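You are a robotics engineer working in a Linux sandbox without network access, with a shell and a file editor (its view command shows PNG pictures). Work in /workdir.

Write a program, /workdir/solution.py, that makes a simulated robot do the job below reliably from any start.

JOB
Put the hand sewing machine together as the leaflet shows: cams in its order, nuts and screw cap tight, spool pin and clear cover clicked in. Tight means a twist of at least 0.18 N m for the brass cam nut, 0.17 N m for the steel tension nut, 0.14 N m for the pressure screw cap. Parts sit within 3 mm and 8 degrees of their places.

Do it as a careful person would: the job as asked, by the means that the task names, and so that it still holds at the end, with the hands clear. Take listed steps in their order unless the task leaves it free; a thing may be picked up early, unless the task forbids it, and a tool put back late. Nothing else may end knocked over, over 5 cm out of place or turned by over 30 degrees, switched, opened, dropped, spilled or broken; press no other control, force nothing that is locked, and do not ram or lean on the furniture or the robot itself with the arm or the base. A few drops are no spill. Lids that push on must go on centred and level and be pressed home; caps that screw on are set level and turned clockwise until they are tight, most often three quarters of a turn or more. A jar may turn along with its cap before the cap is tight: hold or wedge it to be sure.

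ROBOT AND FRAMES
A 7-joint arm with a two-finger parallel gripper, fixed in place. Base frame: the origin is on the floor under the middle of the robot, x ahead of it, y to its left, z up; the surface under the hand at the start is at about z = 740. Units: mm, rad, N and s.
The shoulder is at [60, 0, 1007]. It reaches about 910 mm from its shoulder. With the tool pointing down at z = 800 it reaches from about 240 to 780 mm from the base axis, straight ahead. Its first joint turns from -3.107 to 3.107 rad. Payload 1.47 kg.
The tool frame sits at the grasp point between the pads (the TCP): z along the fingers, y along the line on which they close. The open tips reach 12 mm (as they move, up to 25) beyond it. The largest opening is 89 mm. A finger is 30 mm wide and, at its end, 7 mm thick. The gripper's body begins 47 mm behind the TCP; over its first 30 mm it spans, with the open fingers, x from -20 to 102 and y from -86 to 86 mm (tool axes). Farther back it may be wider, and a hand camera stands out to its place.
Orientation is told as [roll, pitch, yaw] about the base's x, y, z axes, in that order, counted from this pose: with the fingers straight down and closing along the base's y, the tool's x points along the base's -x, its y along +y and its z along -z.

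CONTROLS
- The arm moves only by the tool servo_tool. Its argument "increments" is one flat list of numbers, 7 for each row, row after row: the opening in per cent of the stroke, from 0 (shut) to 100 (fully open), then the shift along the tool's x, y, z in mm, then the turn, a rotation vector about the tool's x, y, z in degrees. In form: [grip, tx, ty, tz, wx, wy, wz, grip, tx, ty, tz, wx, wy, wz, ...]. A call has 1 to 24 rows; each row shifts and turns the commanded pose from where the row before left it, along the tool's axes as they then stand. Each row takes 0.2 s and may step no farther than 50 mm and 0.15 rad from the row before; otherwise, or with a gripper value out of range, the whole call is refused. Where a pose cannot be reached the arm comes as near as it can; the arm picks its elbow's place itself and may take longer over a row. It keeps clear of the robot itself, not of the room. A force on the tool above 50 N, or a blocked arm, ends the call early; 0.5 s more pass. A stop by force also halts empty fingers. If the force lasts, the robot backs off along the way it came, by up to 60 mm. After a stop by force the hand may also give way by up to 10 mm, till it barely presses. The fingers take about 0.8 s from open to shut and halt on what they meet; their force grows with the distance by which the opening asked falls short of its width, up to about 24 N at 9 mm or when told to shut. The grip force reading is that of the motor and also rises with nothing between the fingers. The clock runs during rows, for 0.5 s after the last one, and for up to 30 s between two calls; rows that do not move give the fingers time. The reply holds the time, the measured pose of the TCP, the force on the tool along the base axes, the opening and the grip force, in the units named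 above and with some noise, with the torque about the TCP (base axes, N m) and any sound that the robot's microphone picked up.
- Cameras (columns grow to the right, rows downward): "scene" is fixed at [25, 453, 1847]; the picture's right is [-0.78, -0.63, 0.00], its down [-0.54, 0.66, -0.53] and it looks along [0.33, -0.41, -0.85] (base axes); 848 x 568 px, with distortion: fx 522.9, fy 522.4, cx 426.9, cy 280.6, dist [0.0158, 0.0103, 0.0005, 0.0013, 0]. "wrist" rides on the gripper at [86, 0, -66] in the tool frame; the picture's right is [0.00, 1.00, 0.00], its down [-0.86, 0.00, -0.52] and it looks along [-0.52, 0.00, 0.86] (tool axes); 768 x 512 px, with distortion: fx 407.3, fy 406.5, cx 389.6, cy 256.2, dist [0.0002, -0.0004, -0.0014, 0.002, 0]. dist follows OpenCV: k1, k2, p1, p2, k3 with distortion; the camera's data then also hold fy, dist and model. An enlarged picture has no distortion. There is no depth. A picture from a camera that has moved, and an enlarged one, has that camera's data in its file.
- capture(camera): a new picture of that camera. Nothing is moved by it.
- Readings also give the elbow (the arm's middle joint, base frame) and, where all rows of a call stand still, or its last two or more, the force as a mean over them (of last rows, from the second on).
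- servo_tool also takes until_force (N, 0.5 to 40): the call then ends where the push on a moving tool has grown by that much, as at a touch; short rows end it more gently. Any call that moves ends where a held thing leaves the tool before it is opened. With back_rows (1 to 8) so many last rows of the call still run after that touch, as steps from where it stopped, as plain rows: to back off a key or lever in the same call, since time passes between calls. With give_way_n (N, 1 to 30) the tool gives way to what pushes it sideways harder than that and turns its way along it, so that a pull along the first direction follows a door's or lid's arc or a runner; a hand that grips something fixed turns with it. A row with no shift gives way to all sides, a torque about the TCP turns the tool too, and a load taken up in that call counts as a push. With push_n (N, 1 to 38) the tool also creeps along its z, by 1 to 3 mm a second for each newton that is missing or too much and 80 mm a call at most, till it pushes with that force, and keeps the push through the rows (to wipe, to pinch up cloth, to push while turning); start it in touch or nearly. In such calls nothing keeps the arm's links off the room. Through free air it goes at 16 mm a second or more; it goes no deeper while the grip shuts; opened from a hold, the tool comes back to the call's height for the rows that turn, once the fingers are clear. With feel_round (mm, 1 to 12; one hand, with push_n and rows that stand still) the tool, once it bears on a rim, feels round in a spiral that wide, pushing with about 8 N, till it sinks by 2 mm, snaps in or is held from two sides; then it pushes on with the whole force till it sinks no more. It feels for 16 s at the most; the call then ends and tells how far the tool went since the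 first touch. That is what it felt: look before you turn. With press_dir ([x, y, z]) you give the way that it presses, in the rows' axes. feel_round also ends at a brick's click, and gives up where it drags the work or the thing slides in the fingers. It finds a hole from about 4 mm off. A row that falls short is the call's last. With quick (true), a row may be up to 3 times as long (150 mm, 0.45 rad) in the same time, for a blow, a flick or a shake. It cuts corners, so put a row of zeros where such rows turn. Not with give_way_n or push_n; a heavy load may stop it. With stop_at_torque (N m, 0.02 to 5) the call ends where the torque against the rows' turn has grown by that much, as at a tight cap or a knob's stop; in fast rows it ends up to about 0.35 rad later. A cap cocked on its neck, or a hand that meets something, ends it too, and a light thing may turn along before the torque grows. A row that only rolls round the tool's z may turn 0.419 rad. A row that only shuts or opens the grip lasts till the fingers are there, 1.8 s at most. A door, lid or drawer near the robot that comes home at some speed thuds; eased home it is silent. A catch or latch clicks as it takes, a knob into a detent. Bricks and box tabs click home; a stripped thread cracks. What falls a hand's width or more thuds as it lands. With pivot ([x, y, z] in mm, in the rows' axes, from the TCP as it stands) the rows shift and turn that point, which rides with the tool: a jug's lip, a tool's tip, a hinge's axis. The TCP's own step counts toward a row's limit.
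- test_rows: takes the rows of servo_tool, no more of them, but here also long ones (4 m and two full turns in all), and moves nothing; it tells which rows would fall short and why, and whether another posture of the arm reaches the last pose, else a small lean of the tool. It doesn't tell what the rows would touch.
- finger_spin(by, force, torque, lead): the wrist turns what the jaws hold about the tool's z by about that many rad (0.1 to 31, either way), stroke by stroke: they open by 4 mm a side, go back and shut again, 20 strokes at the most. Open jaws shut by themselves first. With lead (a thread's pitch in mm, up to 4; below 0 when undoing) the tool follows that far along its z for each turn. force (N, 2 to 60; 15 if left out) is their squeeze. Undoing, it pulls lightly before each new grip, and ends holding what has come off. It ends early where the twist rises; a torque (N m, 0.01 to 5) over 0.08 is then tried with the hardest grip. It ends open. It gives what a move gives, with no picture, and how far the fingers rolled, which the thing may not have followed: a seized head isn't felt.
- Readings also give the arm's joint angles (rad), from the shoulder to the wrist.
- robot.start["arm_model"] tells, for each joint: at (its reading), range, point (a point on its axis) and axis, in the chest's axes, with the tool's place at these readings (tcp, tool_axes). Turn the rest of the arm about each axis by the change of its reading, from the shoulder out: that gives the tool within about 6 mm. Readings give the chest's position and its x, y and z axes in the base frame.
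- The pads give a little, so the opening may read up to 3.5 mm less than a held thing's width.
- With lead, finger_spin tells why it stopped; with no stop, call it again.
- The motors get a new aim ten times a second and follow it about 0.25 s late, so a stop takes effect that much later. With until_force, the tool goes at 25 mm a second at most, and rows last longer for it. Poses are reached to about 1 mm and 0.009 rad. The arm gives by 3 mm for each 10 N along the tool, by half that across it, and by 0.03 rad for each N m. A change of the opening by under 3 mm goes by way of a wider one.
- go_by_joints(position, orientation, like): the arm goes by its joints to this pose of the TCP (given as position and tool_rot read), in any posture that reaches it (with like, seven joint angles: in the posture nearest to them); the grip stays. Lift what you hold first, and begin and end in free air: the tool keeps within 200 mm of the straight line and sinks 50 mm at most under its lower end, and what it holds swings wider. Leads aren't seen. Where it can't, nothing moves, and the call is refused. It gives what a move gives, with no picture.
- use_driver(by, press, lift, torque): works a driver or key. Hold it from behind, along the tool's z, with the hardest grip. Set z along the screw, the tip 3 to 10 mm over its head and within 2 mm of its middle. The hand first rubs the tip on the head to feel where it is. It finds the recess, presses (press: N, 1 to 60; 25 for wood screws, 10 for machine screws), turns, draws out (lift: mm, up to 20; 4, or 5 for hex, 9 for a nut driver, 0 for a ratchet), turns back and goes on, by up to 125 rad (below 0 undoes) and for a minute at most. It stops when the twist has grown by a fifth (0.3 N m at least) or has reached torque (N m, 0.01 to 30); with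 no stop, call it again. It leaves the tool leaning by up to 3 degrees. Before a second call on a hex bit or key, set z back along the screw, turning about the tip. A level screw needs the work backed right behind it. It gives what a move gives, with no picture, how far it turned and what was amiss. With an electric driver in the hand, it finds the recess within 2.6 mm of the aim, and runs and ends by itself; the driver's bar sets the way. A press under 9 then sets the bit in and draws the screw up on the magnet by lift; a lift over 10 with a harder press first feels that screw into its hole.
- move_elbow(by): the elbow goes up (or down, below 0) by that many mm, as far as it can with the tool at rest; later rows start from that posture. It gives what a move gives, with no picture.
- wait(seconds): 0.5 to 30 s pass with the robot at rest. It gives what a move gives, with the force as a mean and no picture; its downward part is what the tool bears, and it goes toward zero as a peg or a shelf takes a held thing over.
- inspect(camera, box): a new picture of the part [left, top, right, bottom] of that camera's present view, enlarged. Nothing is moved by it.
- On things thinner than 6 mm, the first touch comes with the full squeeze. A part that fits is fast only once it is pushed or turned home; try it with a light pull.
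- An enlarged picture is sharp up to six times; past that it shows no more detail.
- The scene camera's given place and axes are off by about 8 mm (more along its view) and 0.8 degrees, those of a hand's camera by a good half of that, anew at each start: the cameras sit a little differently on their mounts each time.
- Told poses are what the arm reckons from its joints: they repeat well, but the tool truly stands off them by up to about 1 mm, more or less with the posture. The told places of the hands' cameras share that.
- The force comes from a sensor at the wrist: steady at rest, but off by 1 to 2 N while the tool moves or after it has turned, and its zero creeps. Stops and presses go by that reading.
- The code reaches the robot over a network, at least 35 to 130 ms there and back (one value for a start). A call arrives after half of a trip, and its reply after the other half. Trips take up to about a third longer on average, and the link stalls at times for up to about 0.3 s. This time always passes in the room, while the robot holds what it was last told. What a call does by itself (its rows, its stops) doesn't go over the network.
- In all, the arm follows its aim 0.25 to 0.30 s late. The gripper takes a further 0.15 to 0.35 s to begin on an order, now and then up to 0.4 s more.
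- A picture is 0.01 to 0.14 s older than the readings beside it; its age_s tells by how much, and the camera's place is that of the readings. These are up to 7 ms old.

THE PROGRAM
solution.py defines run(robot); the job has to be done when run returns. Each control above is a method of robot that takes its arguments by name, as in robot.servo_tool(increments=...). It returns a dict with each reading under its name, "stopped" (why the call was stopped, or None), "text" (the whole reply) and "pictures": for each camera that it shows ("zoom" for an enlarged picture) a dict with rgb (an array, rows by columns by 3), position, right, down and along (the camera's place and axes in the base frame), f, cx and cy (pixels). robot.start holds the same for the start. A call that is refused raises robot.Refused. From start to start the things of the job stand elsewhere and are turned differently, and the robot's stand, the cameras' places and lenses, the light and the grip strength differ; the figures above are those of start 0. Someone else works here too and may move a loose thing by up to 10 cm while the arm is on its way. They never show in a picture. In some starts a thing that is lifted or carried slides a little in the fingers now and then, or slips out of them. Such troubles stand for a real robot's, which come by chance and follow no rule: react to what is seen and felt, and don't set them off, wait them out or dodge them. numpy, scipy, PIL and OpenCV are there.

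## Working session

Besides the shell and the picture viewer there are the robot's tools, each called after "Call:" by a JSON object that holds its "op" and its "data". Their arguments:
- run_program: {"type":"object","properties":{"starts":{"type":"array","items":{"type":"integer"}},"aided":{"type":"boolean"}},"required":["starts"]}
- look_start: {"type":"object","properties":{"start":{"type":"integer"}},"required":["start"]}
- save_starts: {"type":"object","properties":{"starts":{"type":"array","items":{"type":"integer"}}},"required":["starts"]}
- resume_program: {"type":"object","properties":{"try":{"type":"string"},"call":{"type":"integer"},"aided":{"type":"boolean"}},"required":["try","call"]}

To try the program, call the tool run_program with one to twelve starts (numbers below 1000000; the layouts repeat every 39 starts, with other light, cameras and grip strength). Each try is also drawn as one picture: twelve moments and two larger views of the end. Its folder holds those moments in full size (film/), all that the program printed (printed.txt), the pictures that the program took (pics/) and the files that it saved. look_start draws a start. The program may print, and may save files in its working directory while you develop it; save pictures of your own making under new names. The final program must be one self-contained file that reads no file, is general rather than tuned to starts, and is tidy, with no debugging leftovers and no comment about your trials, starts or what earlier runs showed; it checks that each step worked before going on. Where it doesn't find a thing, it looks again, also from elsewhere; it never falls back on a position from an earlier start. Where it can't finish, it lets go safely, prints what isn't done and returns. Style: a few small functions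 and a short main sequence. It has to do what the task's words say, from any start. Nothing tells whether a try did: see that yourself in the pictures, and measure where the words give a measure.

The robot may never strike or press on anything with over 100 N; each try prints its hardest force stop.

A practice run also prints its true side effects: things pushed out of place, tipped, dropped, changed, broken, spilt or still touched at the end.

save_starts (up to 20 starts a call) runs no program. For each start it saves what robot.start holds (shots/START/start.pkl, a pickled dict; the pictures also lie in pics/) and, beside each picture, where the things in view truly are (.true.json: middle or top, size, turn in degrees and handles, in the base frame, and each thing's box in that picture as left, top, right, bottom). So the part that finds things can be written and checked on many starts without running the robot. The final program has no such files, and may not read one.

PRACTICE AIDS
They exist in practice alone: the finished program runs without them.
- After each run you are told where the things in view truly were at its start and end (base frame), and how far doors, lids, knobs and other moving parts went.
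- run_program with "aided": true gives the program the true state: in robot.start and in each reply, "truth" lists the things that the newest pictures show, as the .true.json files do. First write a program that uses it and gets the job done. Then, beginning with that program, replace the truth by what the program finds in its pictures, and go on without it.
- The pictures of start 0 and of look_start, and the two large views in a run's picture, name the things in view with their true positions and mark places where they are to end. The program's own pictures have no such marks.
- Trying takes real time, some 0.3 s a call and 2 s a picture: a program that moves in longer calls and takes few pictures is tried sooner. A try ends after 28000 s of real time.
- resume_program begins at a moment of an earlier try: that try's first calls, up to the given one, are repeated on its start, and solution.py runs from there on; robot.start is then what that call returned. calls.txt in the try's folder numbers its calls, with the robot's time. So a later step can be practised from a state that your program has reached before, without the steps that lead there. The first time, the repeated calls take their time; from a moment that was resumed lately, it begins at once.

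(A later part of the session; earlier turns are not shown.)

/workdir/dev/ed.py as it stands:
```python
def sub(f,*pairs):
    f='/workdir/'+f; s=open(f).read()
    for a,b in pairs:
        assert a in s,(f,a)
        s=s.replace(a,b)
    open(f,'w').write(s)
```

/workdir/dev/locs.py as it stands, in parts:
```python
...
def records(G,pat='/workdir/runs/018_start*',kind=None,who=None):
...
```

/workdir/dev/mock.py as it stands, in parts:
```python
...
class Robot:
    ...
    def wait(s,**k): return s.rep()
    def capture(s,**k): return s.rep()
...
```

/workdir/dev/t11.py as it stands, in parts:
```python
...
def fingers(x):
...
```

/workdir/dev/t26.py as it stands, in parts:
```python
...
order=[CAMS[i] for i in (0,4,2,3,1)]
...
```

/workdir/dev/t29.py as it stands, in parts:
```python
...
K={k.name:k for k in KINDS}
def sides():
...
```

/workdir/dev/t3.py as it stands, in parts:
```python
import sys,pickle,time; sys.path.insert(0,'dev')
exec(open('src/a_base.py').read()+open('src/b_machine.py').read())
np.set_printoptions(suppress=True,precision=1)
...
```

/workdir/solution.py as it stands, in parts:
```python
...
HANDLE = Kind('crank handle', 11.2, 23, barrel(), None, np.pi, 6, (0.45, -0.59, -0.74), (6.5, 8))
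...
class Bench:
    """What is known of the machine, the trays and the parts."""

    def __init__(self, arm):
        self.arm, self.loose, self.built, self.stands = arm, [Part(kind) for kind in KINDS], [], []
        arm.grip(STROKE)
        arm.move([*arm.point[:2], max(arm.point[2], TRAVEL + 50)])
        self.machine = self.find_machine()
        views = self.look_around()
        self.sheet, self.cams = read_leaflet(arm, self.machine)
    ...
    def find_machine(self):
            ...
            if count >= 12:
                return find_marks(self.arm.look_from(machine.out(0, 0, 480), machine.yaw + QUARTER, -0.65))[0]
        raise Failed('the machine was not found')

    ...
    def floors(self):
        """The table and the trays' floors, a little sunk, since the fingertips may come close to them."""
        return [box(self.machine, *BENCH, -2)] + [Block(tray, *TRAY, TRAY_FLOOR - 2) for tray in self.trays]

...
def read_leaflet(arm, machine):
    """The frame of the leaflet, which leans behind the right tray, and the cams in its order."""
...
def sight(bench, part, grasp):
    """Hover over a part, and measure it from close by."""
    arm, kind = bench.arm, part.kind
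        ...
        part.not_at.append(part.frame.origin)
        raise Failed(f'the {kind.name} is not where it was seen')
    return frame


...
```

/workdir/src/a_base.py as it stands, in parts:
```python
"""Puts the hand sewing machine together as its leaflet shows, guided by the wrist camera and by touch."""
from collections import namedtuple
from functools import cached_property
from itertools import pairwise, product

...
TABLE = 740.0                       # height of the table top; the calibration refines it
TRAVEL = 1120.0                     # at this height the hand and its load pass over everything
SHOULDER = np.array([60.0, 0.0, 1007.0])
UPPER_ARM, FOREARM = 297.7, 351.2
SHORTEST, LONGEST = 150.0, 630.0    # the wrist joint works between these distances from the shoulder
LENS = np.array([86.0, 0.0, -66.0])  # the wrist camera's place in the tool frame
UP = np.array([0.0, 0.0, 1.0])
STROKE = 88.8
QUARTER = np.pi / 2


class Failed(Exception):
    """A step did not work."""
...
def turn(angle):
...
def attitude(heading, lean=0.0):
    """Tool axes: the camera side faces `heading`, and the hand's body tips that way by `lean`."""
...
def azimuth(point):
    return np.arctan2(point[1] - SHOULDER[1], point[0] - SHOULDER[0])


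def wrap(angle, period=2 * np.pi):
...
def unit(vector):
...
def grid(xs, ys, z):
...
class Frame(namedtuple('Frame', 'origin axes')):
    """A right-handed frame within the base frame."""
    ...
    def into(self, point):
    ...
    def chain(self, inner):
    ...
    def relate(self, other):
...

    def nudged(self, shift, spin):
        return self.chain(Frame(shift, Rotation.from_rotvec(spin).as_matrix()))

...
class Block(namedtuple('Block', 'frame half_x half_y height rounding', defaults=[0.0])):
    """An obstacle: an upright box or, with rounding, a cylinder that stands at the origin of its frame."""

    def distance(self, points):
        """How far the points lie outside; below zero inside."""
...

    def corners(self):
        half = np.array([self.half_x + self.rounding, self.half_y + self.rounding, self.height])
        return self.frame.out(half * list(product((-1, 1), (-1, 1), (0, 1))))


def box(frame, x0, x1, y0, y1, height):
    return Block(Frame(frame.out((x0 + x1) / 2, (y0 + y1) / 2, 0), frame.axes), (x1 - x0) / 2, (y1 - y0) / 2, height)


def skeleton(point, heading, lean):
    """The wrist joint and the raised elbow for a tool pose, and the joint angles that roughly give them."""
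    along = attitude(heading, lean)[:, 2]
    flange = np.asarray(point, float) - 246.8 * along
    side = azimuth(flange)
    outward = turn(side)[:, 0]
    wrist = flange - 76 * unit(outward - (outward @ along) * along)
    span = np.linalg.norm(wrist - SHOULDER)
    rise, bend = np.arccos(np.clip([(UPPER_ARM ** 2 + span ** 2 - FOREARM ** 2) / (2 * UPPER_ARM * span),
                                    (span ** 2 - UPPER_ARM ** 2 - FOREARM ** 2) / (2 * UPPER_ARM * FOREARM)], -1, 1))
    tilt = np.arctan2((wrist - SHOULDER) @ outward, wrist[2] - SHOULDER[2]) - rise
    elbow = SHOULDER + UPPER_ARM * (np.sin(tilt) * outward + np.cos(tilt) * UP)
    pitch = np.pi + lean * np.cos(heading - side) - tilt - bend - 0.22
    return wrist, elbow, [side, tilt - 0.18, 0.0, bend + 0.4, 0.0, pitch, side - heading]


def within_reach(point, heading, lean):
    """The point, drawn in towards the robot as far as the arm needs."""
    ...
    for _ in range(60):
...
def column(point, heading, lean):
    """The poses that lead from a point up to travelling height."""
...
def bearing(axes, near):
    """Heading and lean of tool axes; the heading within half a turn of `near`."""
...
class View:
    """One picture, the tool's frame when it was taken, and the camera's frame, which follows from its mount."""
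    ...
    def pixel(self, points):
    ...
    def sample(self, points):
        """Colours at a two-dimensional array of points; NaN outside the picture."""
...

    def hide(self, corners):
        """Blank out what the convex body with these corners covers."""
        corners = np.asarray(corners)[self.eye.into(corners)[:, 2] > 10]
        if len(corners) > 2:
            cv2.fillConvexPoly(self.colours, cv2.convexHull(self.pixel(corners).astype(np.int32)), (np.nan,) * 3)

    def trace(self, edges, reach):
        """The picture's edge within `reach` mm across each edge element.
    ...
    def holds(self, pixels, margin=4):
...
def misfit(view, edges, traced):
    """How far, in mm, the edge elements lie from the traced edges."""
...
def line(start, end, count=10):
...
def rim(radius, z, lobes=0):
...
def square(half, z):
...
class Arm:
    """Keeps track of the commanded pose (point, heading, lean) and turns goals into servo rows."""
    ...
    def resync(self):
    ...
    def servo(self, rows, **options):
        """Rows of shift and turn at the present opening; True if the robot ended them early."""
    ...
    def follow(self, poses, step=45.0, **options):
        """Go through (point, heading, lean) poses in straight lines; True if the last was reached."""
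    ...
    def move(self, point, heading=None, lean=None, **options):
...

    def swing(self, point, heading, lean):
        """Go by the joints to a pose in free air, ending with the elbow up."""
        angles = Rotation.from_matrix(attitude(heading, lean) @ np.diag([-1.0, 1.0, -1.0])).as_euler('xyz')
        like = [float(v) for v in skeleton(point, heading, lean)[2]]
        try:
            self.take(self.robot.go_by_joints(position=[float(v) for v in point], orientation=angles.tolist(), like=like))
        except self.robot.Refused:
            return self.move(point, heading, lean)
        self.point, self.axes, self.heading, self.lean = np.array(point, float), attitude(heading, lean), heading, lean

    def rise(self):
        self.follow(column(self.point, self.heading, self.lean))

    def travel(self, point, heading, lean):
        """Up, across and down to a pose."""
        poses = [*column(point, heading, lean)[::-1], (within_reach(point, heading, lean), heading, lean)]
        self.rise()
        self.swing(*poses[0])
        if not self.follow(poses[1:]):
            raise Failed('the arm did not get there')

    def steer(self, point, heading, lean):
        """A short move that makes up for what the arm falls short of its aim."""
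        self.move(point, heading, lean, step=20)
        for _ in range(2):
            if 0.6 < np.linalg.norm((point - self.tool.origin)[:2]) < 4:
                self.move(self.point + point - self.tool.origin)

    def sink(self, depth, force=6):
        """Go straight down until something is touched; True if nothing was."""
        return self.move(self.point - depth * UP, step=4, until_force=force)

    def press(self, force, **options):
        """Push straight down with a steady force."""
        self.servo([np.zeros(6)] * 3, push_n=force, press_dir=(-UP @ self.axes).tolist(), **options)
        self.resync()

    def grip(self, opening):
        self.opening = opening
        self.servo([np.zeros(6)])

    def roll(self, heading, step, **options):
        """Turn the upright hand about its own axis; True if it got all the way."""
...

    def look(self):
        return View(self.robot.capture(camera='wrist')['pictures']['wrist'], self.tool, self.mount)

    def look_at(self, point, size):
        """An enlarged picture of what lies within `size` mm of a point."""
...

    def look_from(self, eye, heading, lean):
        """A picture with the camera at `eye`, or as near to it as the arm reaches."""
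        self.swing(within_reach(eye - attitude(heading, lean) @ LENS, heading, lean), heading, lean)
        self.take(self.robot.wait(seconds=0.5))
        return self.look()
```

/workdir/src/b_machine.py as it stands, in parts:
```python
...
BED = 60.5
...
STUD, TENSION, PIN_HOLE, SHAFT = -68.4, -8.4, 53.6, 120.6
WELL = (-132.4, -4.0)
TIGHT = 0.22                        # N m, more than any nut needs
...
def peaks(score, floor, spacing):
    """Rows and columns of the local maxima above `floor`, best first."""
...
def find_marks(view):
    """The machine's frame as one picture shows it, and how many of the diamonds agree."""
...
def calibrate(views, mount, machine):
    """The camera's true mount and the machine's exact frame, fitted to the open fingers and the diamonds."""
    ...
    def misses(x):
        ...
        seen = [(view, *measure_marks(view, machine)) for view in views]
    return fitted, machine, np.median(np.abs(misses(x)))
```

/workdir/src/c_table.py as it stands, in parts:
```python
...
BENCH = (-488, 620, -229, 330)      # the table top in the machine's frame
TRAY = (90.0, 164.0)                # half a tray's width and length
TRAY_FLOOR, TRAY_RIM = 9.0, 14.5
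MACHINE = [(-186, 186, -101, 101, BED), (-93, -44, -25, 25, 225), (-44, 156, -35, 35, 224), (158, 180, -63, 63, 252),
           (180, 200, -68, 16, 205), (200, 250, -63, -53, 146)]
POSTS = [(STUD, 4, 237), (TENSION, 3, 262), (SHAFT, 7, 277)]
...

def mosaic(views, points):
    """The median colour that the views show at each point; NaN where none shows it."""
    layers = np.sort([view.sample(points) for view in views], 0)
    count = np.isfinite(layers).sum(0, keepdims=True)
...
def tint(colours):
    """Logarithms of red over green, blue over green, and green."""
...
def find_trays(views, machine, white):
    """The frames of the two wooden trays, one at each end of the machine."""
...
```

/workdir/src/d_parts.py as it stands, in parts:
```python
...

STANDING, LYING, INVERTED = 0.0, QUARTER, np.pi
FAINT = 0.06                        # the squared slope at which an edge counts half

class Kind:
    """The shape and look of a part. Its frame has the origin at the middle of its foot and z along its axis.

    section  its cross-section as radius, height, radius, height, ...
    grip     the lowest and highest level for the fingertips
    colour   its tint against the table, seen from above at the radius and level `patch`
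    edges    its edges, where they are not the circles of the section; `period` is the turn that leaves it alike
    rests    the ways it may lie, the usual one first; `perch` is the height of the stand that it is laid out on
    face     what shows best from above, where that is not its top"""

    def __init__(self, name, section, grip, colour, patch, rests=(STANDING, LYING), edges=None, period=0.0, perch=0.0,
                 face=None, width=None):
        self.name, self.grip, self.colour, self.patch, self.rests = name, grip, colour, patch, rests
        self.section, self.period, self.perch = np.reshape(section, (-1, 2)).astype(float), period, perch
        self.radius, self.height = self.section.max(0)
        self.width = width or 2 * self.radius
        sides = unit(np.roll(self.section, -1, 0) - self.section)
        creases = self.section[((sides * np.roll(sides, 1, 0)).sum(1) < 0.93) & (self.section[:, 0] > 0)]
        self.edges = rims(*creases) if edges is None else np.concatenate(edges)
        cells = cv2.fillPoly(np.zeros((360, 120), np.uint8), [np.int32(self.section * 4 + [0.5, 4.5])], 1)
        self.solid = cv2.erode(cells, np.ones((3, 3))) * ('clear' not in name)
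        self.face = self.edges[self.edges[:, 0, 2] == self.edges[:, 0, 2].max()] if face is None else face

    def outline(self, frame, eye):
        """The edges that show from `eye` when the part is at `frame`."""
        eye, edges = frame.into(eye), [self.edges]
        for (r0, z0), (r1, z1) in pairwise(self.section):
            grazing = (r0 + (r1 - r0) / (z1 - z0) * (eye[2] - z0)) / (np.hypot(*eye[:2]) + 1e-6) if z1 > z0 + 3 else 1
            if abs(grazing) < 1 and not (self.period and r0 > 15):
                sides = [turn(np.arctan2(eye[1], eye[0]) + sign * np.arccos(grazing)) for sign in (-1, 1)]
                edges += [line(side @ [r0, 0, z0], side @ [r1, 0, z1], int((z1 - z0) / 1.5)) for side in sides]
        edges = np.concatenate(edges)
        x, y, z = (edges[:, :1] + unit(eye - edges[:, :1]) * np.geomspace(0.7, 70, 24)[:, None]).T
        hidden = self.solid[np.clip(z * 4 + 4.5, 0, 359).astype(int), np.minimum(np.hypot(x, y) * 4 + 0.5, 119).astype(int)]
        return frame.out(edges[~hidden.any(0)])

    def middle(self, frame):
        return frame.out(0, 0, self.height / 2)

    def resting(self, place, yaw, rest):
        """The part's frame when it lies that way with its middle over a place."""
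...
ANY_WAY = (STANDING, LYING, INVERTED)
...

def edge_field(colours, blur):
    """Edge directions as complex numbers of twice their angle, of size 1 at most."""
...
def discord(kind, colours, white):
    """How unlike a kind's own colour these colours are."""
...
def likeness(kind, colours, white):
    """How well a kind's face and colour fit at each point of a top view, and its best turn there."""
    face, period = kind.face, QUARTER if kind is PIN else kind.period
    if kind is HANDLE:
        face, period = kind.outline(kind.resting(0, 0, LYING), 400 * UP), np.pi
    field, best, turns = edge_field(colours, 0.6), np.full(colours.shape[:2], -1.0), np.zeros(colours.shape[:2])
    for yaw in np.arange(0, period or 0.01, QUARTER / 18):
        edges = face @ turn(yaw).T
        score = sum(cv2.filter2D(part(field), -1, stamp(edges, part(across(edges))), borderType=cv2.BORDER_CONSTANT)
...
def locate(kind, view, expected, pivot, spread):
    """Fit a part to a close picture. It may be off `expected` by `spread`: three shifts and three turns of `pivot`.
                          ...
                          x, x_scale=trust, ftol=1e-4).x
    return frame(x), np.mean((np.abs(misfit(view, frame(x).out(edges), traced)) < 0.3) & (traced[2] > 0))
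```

View /tmp/m.jpg

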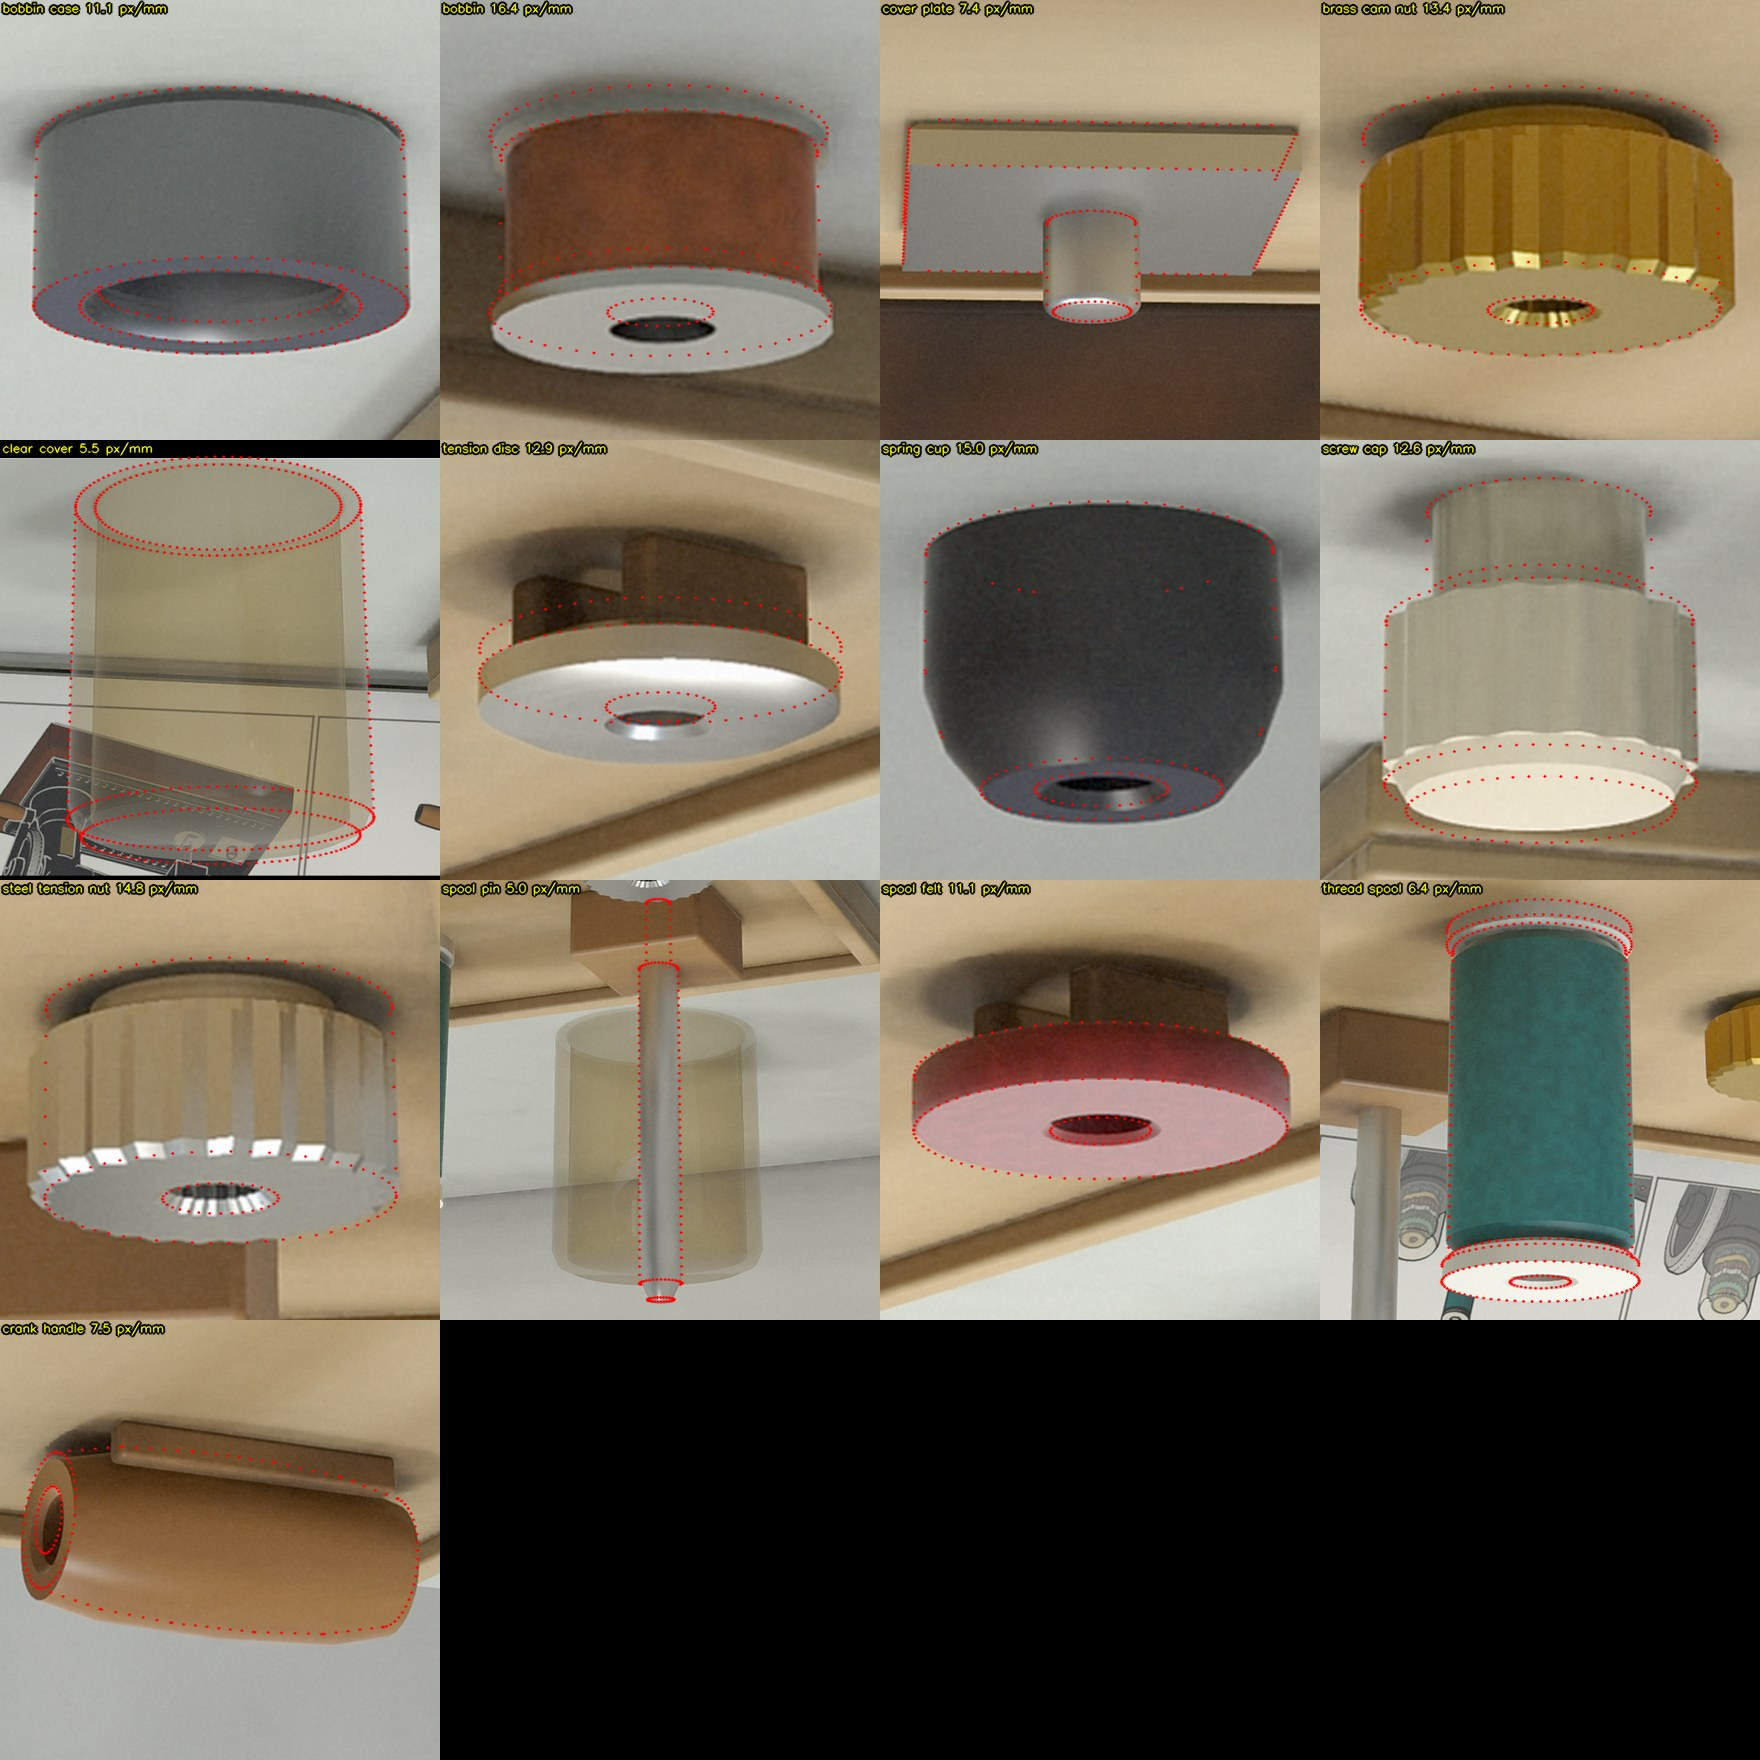

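```bash
cd /workdir/dev && cat > t30.py <<'E'
from t29 import *
import t29
S={'bobbin case':[0,0,15.8,0,16.7,0.9,16.7,15,12.5,15,10.9,13.3,10.9,2,0,2],
'bobbin':[3.2,0,10.35,0,10.35,1,9.6,1.1,9.6,10,10.35,10.1,10.35,11.1,3.2,11.1],
'brass cam nut':[3.3,0,9.3,0,9.3,2.4,13.6,2.8,13.6,12.2,12.9,13,3.9,13,3.2,12.2],
'steel tension nut':[3.3,0,8.2,0,8.2,2.4,12.2,2.8,12.2,12.2,11.5,13,3.9,13,3.2,12.2],
'clear cover':[23.6,0,27,0,27,58,24.5,60.5,0,60.5,0,58,23.6,58],
'tension disc':[3.4,0,14,0,14,2.6,4.3,4.6,3.4,3.8],
'spring cup':[4,0,11.8,0,11.8,9,10.7,12.5,8,16,4.4,16,3.6,15.2],
'screw cap':[4,0,8.4,0,8.4,8,12.2,8.3,12.2,21,10.5,23,0,23],
'spool pin':[0,0,2.5,0,2.5,14.4,4,14.4,4,77,2.5,80,0,80],
'spool felt':[4.3,0,16.8,0,16.8,5,5,5,4.3,4.4],
'thread spool':[4.4,0,15,0,15,3,14,3.3,14,52.7,15,53,15,56,5.5,56,4.4,55],
'crank handle':[4.3,0,8.7,0,10.5,9,11.2,19,11.2,31,10.5,41,8.7,50,4.3,50]}
recs=list(sides())
for r in records(G,'/workdir/runs/018_start*',who=['sight','feel_hold']):
    if r['sup']<0.35 or (r['dir'][-1]=='1' and r['call']>150): continue
    r['frame']=r['found'] if r['who']=='sight' else r['expected']; r['el']=r['who']
    if r['kind']==HANDLE.name: r['frame']=Frame(r['frame'].out(-25,0,11.5),r['frame'].axes@attitude(0,LYING)*[1,-1,-1])
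    recs.append(r)
def elements(k,sec,eye):
    out=[]
    for i,(r,z) in enumerate(sec):
        if r>0.5 and not(k.name==HANDLE.name and 2<=i<=5):
            n=int(20+3.3*r); out+=[(i,i,0,2*np.pi*(a+.5)/n) for a in range(n)]
        if i+1<len(sec):
            (r0,z0),(r1,z1)=sec[i],sec[i+1]
            if z1>z0+3:
                g=(r0+(r1-r0)/(z1-z0)*(eye[2]-z0))/np.hypot(*eye[:2])
                if abs(g)<1: out+=[(i,i+1,t,np.arctan2(eye[1],eye[0])+s*np.arccos(g)) for s in(-1,1) for t in np.linspace(.05,.95,int((z1-z0)/1.5))]
    return np.array(out)
def build(sec,el):
    i,j,t,a=el.T; i=i.astype(int); j=j.astype(int); ring=i==j
    def p(t,a): v=sec[i]*(1-t[:,None])+sec[j]*t[:,None]; return np.c_[v[:,0]*np.cos(a),v[:,0]*np.sin(a),v[:,1]]
    return np.stack([p(t,a),p(t+.01*~ring,a+.01*ring)],1)
for name,s0 in S.items():
    k0=K[name]; s0=np.reshape(s0,(-1,2)).astype(float); sec=s0.copy(); R=[r for r in recs if r['kind']==name]
    def mk(sec): return Kind(name,sec,k0.grip,k0.colour,k0.patch)
    for it,reach in enumerate((0.8,0.5,0.4,0.4)):
        k=mk(sec); data=[]
        for r in R:
            v=r['view']
            if it<2:
                hold=r['el']=='feel_hold'
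                pv=r['pivot'] if hold else Frame(k.middle(r['frame']),v.eye.axes)
                r['fit'],r['s']=locate(k,v,r['frame'],pv,(3,.9,3,0,.05,0) if hold else (3,3,0,0,0.03*(k0 is HANDLE),0.03*(k0 is HANDLE)))
            fr=r['fit']; eye=fr.into(v.eye.origin); el=elements(k,sec,eye); e=build(sec,el)
            x,y,z=(e[:,:1]+unit(eye-e[:,:1])*np.geomspace(.7,70,24)[:,None]).T
            vis=~k.solid[np.clip(z*4+4.5,0,359).astype(int),np.minimum(np.hypot(x,y)*4+.5,119).astype(int)].any(0)
            el=el[vis]; data.append((r,el,v.trace(fr.out(build(sec,el)),reach)))
        n=s0.size
        def res(x):
            sc=x[:n].reshape(-1,2); o=[np.arcsinh(misfit(r['view'],r['fit'].nudged(x[n+3*i:n+3*i+3],np.zeros(3)).out(build(sc,el)),tr)/.12)/2 for i,(r,el,tr) in enumerate(data)]
            return np.r_[np.concatenate(o),(x[:n]-s0.ravel())/0.12,x[n:]/0.3,(sc[:,1]*(s0[:,1]==0))/0.01]
        x=least_squares(res,np.r_[sec.ravel(),np.zeros(3*len(R))],ftol=1e-3).x; sec=x[:n].reshape(-1,2); sec[s0[:,0]==0,0]=0
        for i,r in enumerate(R): r['fit']=r['fit'].nudged(x[n+3*i:n+3*i+3],np.zeros(3))
    st={}
    for r,el,tr in data:
        ok=(np.abs(misfit(r['view'],r['fit'].out(build(sec,el)),tr))<.2)&(tr[2]>0)
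        if r['el']==0.27: continue
        for (i,j,_,_),o in zip(el,ok): st.setdefault((int(i),int(j)),[]).append(o)
    print(name,len(R),sec.round(1).ravel().tolist()); print('    ',' '.join('%s:%.2f(%d)'%(i if i==j else '%d-%d'%(i,j),np.mean(o),len(o)) for (i,j),o in sorted(st.items())))
    print('    hold',[((r['fit'].origin-r['frame'].origin)@r['pivot'].axes).round(1).tolist() for r in R if r['el']=='feel_hold'])
E
export OMP_NUM_THREADS=1; time python3 t30.py
```

```text
bobbin case 16 [0.0, 0.0, 15.7, -0.0, 16.7, 1.3, 16.8, 15.2, 12.1, 15.2, 10.8, 12.8, 11.3, 2.2, 0.0, 2.0]
     1:0.89(116) 2:0.79(434) 2-3:0.81(216) 3:0.90(900) 4:0.91(720) 5:0.74(564) 6:0.39(253)
    hold [[-0.3, -0.1, -0.2], [-0.1, -0.0, -0.1], [0.0, 0.1, -1.8], [-0.1, -0.0, -0.2]]
bobbin 16 [3.1, -0.0, 10.2, 0.0, 10.4, 0.4, 9.5, 0.2, 9.7, 9.6, 10.3, 9.8, 10.4, 10.9, 3.2, 10.9]
     0:0.67(30) 1:0.85(373) 2:0.91(387) 3:0.88(312) 3-4:0.95(94) 4:0.47(108) 5:0.78(360) 6:0.90(648) 7:1.00(360)
    hold [[-0.3, -0.0, 0.2], [-0.9, -0.0, 0.5], [-0.2, -0.0, 0.5]]
brass cam nut 14 [3.5, 0.0, 9.3, -0.0, 9.3, 2.4, 13.6, 2.8, 13.6, 12.1, 12.9, 13.0, 4.0, 13.0, 3.3, 12.1]
     0:0.75(32) 3:0.92(297) 3-4:0.39(98) 4:0.52(567) 5:0.55(620) 6:0.95(330) 7:0.83(300)
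    hold [[-1.4, -0.1, -0.3], [-0.0, -0.1, -0.0], [-0.5, -0.0, -0.3]]
steel tension nut 9 [3.5, 0.0, 8.3, -0.0, 8.2, 2.4, 12.1, 2.8, 12.0, 12.1, 11.4, 13.1, 4.0, 13.1, 3.3, 12.2]
     0:0.82(28) 3:0.82(186) 3-4:0.32(72) 4:0.54(354) 5:0.57(342) 6:0.99(198) 7:0.86(180)
    hold [[-0.2, -0.0, -0.4]]
clear cover 11 [24.0, -0.0, 27.0, 0.0, 26.9, 57.6, 25.4, 60.0, 0.0, 60.5, 0.0, 58.0, 23.0, 58.0]
     0:0.63(792) 1:0.54(864) 1-2:0.91(608) 2:0.28(864) 3:0.51(824) 6:0.65(760)
    hold [[0.1, 0.1, -0.1]]
tension disc 12 [3.4, -0.0, 13.9, 0.0, 14.0, 2.8, 4.3, 4.1, 3.5, 3.2]
     0:0.97(110) 1:0.83(246) 2:0.94(528) 3:0.98(272) 4:0.88(248)
    hold [[0.6, -0.1, 0.8], [0.5, -0.0, 0.8]]
spring cup 10 [3.9, -0.0, 11.9, 0.0, 12.0, 8.8, 10.8, 12.5, 8.0, 16.1, 4.4, 16.1, 3.4, 15.1]
     0:0.79(19) 1:1.00(168) 1-2:0.92(60) 2:0.65(260) 2-3:0.96(24) 3:0.47(295) 3-4:0.88(16) 4:0.87(276) 5:0.86(204) 6:0.98(179)
    hold [[-0.2, -0.1, 0.3]]
screw cap 10 [4.0, 0.0, 8.6, -0.0, 8.4, 7.9, 12.2, 9.2, 12.2, 20.9, 10.5, 22.9, 0.0, 23.0]
     1:0.87(85) 1-2:0.00(4) 3:0.57(177) 3-4:0.79(84) 4:0.47(328) 5:0.91(324)
    hold [[-0.5, -0.0, 0.1]]
spool pin 10 [0.0, 0.0, 2.3, 0.0, 2.5, 14.4, 4.0, 14.3, 4.0, 76.7, 2.0, 80.3, 0.0, 80.0]
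     1:0.23(100) 1-2:0.28(64) 3:0.74(110) 3-4:0.84(492) 4:0.41(166) 4-5:0.69(16) 5:0.82(156)
    hold [[-1.4, 0.3, 0.2]]
spool felt 10 [4.7, 0.0, 16.8, 0.0, 16.5, 4.8, 5.3, 4.9, 4.5, 4.1]
     0:0.68(85) 1:0.97(202) 1-2:0.61(28) 2:0.93(444) 3:0.89(222) 4:0.96(204)
    hold [[-0.5, -0.1, 0.3]]
thread spool 9 [4.4, 0.0, 15.0, -0.0, 15.0, 3.0, 14.3, 3.8, 14.5, 52.6, 15.0, 52.8, 15.0, 56.0, 5.7, 56.0, 4.6, 55.0]
     1:0.81(202) 2:0.88(236) 3:0.47(202) 3-4:0.94(354) 4:0.56(45) 5:0.93(202) 5-6:0.75(24) 6:0.92(414) 7:0.83(228) 8:0.95(210)
    hold [[-0.5, 0.0, -0.3]]
crank handle 10 [4.3, 0.0, 8.9, 0.0, 10.8, 8.9, 11.2, 19.0, 11.2, 31.0, 10.7, 41.0, 9.0, 50.2, 4.2, 49.3]
     1:0.65(135) 1-2:0.74(58) 2-3:0.90(60) 3-4:0.65(84) 4-5:0.81(72) 5-6:0.56(72) 6:0.79(294) 7:0.49(198)
    hold [[0.1, -0.0, 0.2]]
real	0m37.600s
user	0m34.851s
sys	0m2.470s
```

```bash
cd /workdir && python3 - <<'E'
import re
s=open('src/d_parts.py').read()
a=s.index('class Kind:'); b=s.index('def edge_field')
s=s[:a]+'''class Kind:
    """The shape and look of a part. Its frame has the origin at the middle of its foot and z along its axis.

    section  its cross-section as radius, height, radius, height, ...
    creases  which corners of the section show as circles; `edges` are further edges
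    grip     the lowest and highest level for the fingertips; `width` is its width there
    colour   its tint against the table, seen from above at the radius and level `patch`
    face     what shows best from above, where that is not its top
    rests    the ways it may lie, the usual one first; `perch` is the height of the stand that it is laid out on
    period   the turn that leaves it alike, 0 if it is round"""

    def __init__(self, name, section, creases, grip, colour, patch, rests=ANY_WAY, edges=(), face=None, width=None,
                 perch=0.0, period=0.0):
        self.name, self.grip, self.colour, self.patch, self.rests = name, grip, colour, patch, rests
        self.section, self.period, self.perch = np.reshape(section, (-1, 2)).astype(float), period, perch
        self.radius, self.height = self.section.max(0)
        self.width = width or 2 * self.radius
        self.edges = np.concatenate([*edges, *(rim(*self.section[k]) for k in creases)])
        self.face = self.edges[self.edges[:, 0, 2] == self.height] if face is None else np.concatenate(face)
        cells = cv2.fillPoly(np.zeros((360, 120), np.uint8), [np.int32(self.section * 4 + [0.5, 4.5])], 1)
        self.solid = cv2.erode(cells, np.ones((3, 3))) * ('clear' not in name)

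    def outline(self, frame, eye):
        """The edges that show from `eye` when the part is at `frame`."""
        eye, edges = frame.into(eye), [self.edges]
        for (r0, z0), (r1, z1) in pairwise(self.section):
            grazing = (r0 + (r1 - r0) / (z1 - z0) * (eye[2] - z0)) / (np.hypot(*eye[:2]) + 1e-6) if z1 > z0 + 3 else 1
            if abs(grazing) < 1 and not (self.period and r0 > 15):
                sides = [turn(np.arctan2(eye[1], eye[0]) + sign * np.arccos(grazing)) for sign in (-1, 1)]
                edges += [line(side @ [r0, 0, z0], side @ [r1, 0, z1], int((z1 - z0) / 1.5)) for side in sides]
        edges = np.concatenate(edges)
        x, y, z = (edges[:, :1] + unit(eye - edges[:, :1]) * np.geomspace(0.7, 70, 24)[:, None]).T
        across_axis = np.maximum(abs(x), abs(y)) if self is PLATE else np.hypot(x, y)
        hidden = self.solid[np.clip(z * 4 + 4.5, 0, 359).astype(int), np.minimum(across_axis * 4 + 0.5, 119).astype(int)]
        return frame.out(edges[~hidden.any(0)])

    def middle(self, frame):
        return frame.out(0, 0, self.height / 2)

    def resting(self, place, yaw, rest):
        """The part's frame when it lies that way with its middle over a place."""
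        axes = attitude(yaw, rest) * [1, -1, -1]
        return Frame(place + UP * (self.radius if rest == LYING else self.height / 2) - axes[:, 2] * self.height / 2, axes)

    def bulk(self, frame):
        """The obstacles that the part makes."""
        middle = Frame(self.middle(frame), turn(frame.yaw))
        if not frame.upright:
            return [Block(middle, self.height / 2, self.radius, self.radius)]
        return [Block(middle, 0, 0, self.height / 2, self.width / 2)] + [Block(frame, 25, 25, 6)] * (self is PLATE)


def cam(name, lobes, colour):
    return Kind(name + ' cam', [5, 0, 21, 0, 21, 8, 5, 8], (), (1.5, 4), colour, (13, 8), [STANDING],
                [rim(19.7, 8, lobes), rim(19.7, 0, lobes), square(5.27, 8)], period=QUARTER)


def nut(name, neck, radius, colour):
    section = [3.4, 0, neck, 0, neck, 2.4, radius, 2.8, radius, 12.1, radius - 0.7, 13, 4, 13, 3.3, 12.1]
    return Kind(name, section, (0, 1, 3, 5, 6, 7), (3, 7.5), colour, (8.5, 13), face=[rim(radius - 0.4, 13), rim(3.9, 13)])


CAMS = [cam('blue', 12, (-0.34, 0.65, -0.86)), cam('green', 24, (-0.69, -0.38, -0.42)), cam('red', 16, (1.09, 0, -1.2)),
        cam('white', 8, (0.03, 0, 0.21)), cam('yellow', 4, (0.25, -1.12, -0.07))]
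BRASS_NUT = nut('brass cam nut', 9.3, 13.6, (0.24, -1, -0.2))
STEEL_NUT = nut('steel tension nut', 8.2, 12.1, (0.03, 0, -0.1))
CASE = Kind('bobbin case', [0, 0, 15.7, 0, 16.7, 1.3, 16.8, 15.1, 12.1, 15.1, 10.9, 12.9, 10.9, 2, 0, 2], (1, 2, 3, 4, 5),
            (8.5, 10), (0, 0.04, -0.8), (14.5, 15))
BOBBIN = Kind('bobbin', [3.2, 0, 10.35, 0, 10.35, 0.8, 9.6, 0.8, 9.6, 9.9, 10.35, 9.9, 10.35, 10.9, 3.2, 10.9],
              (0, 1, 3, 5, 6, 7), (5.5, 7), (0.03, 0, -0.2), (7, 11), [STANDING, LYING])
PLATE = Kind('cover plate', [0, 0, 25, 0, 25, 6, 6, 6, 6, 17.3, 5.3, 18, 0, 18], (3, 5), (11, 12.5), (0.03, 0.02, -0.1),
             (16, 6), [STANDING], [square(25.1, 6), square(25.1, 0.8)], [square(25.1, 6), rim(6, 6)], 12, period=QUARTER)
COVER = Kind('clear cover', [24, 0, 27, 0, 27, 57.6, 25.4, 60, 0, 60, 0, 58, 23, 58], (0, 1, 3, 6), (38, 46),
             (0.16, -0.3, -0.4), (15, 0), face=[rim(27, 0), rim(23.6, 0)])
DISC = Kind('tension disc', [3.4, 0, 14, 0, 14, 2.8, 4.3, 4.1, 3.4, 3.2], (0, 1, 2, 3, 4), (-2, 0.5), (0.03, 0, -0.2), (9, 3),
            [STANDING], face=[rim(14, 2), rim(4.2, 4)], perch=7)
CUP = Kind('spring cup', [4, 0, 11.9, 0, 12, 8.8, 10.8, 12.5, 8, 16.1, 4.4, 16.1, 3.4, 15.1], (0, 1, 4, 5, 6), (3, 7),
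           (0.04, 0, -1.3), (8, 16), face=[rim(8, 16), rim(4.4, 16), rim(11.7, 11)])
CAP = Kind('screw cap', [4, 0, 8.5, 0, 8.5, 8, 12.2, 9.2, 12.2, 20.9, 10.5, 22.9, 0, 22.9], (0, 1, 3, 4, 5), (10, 16),
           (0.07, -0.1, 0.17), (7, 23), face=[rim(12, 22), rim(10.5, 23)])
PIN = Kind('spool pin', [0, 0, 2.3, 0, 2.5, 14.4, 4, 14.4, 4, 76.7, 2, 80.3, 0, 80.3], (1, 3, 5), (30, 62),
           (0.35, -0.41, -0.72), (10, 15), [STANDING, LYING], face=[square(13.5, 15)])
FELT = Kind('spool felt', [4.6, 0, 16.7, 0, 16.7, 4.9, 5.3, 4.9, 4.5, 4.1], (0, 1, 2, 4), (-2, 1), (1.15, 0, -1.4), (11, 5),
            [STANDING], face=[rim(16.7, 5), rim(4.5, 5)], perch=7)
SPOOL = Kind('thread spool', [4.5, 0, 15, 0, 15, 3, 14.4, 3.5, 14.4, 52.6, 15, 53, 15, 56, 5.7, 56, 4.6, 55],
             (0, 1, 2, 5, 6, 8), (26, 44), (0.03, 0, 0.2), (10, 56), [STANDING, LYING], face=[rim(15, 56), rim(4.6, 56)])
HANDLE = Kind('crank handle', [4.3, 0, 9, 0, 10.8, 9, 11.2, 19, 11.2, 31, 10.8, 41, 9, 50, 4.3, 50], (0, 1, 6, 7), (20, 25),
              (0.45, -0.59, -0.74), (6, 11), [LYING, STANDING])
HANDLE.face = HANDLE.outline(HANDLE.resting(0, 0, LYING), 400 * UP)
KINDS = [*CAMS, CASE, BOBBIN, PLATE, BRASS_NUT, COVER, DISC, DISC, CUP, CAP, STEEL_NUT, PIN, FELT, SPOOL, HANDLE]


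'''+s[b:]
s=s.replace("STANDING, LYING, INVERTED = 0.0, QUARTER, np.pi","ANY_WAY = STANDING, LYING, INVERTED = 0.0, QUARTER, np.pi")
s=s.replace('''    face, period = kind.face, QUARTER if kind is PIN else kind.period
    if kind is HANDLE:
        face, period = kind.outline(kind.resting(0, 0, LYING), 400 * UP), np.pi
''','').replace("np.arange(0, period or 0.01, QUARTER / 18):\n        edges = face @","np.arange(0, {PIN: QUARTER, HANDLE: np.pi}.get(kind, kind.period or 0.01), QUARTER / 18):\n        edges = kind.face @")
s=s.replace('''    return frame(x), np.mean((np.abs(misfit(view, frame(x).out(edges), traced)) < 0.3) & (traced[2] > 0))''',
'''    borne_out = (np.abs(misfit(view, frame(x).out(edges), traced)) < 0.3) & (traced[2] > 0)
    return frame(x), borne_out.sum() / max(view.holds(traced[0]).sum(), len(edges) / 2)''')
open('src/d_parts.py','w').write(s)
E
cat > src/e_bench.py <<'E'


# ---------------------------------------------------------------- the work place

LOOKOUTS = [(-370, -20, -0.45), (-150, -100, -0.1), (-200, 180, -0.55), (120, 180, -0.55), (150, -100, -0.1),
            (420, -40, -0.4), (420, 110, -0.55)]
SHEET = (0, 425, 0, 303, 4)         # the leaflet, from its lower left corner
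ICONS = [(405, 265), (78, 197), (159, 197), (241, 197), (323, 198)]  # where its five cam steps show their parts
LIKELY, SURE = 0.3, 0.62            # shares of a part's edges that a picture must bear out


class Part:
    """A loose part. It has a frame while its place is known, and a hold (its frame within the tool's) while it is held."""

    def __init__(self, kind):
        self.kind, self.frame, self.hold, self.fast = kind, None, None, False
        self.guesses = []           # frames where it may be, the likeliest first
        self.shunned = []           # headings of the hand that did not work


class Bench:
    """What is known of the machine, the trays and the parts."""

    def __init__(self, arm):
        self.arm, self.loose, self.fixed = arm, [Part(kind) for kind in KINDS], []
        arm.grip(STROKE)
        arm.move([*arm.point[:2], max(arm.point[2], TRAVEL + 50)])
        self.machine = self.find_machine()
        self.first_views = self.look_around()
        arm.mount, self.machine = calibrate(self.first_views, arm.mount, self.machine)
        self.sheet, self.cams = read_leaflet(arm, self.machine)
        self.study([view.without([box(self.machine, *size) for size in MACHINE] + [box(self.sheet, *SHEET)])
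                    for view in self.first_views])
        self.take_stock()

    def find_machine(self):
        for side in (np.clip(azimuth(self.arm.point), 0, 0.7), 0.9, -0.3, 0.3):
            eye = np.r_[SHOULDER[:2], TABLE + 600] + turn(side) @ [400, 0, 0]
            machine, count = find_marks(self.arm.look_from(eye, side, -0.6))
            if count >= 12:
                return find_marks(self.arm.look_from(machine.out(0, 0, 480), machine.yaw + QUARTER, -0.65))[0]
        raise Failed('the machine was not found')

    def look_around(self):
        """Pictures of the whole table, taken with the hand open."""
        arm, machine = self.arm, self.machine
        arm.opening = STROKE
        arm.rise()
        views = [arm.look_from(machine.out(u, 0, 485), machine.yaw + QUARTER + askew, lean)
                 for u, askew, lean in ((0, 0, -0.65), (80, -1.2, -0.55), (-100, 1.2, -0.55))]
        return views + [arm.look_from(machine.out(u, v, 490), azimuth(machine.out(u, v, 0)), lean) for u, v, lean in LOOKOUTS]

    def study(self, views):
        """Find the trays, and guess where the parts are."""
        bare = self.machine.out(grid(np.arange(-220, 220, 5), np.r_[-220:-130:5, 130:300:5], 0))
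        self.white = np.nanmedian(tint(mosaic(views, bare)), (0, 1))
        self.trays = find_trays(views, self.machine, self.white)
        self.assign(sorted(self.sightings(views), key=lambda sighting: -sighting[0]))

    def on_floor(self, points):
        """The points, set down on the table, tray or bed that lies there."""
        height = TRAY_FLOOR * sum((np.abs(tray.into(points))[..., :2] < TRAY).all(-1) for tray in self.trays)
        flat = self.machine.into(points)[..., :2]
        height = np.where((np.abs(flat) < (180, 95)).all(-1), BED - 4 * (np.abs(flat - WELL) < 22).all(-1), height)
        return points * [1, 1, 0] + np.multiply.outer(self.machine.origin[2] + height, UP)

    def floor_grid(self, step):
        return self.on_floor(self.machine.out(grid(np.arange(*BENCH[:2], step), np.arange(*BENCH[2:], step), 0)))

    def sightings(self, views):
        """The likeliest frames of each part as it is laid out, as (score, part's number, frame)."""
        points, mosaics, found = self.floor_grid(1), {}, []
        room = np.min([np.abs(Block(tray, TRAY[0] - 2, TRAY[1] - 2, 99).distance(points)) for tray in self.trays], 0)
        for number, kind in enumerate(KINDS):
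            level = round((kind.patch[1] + kind.perch) / 3) * 3
            if level not in mosaics:
                mosaics[level] = mosaic(views, points + level * UP)
            score, turns = likeness(kind, mosaics[level], self.white)
            for at in list(zip(*peaks(np.where(room > kind.width / 2 - 2, score, -9), -0.2, 25)))[:8]:
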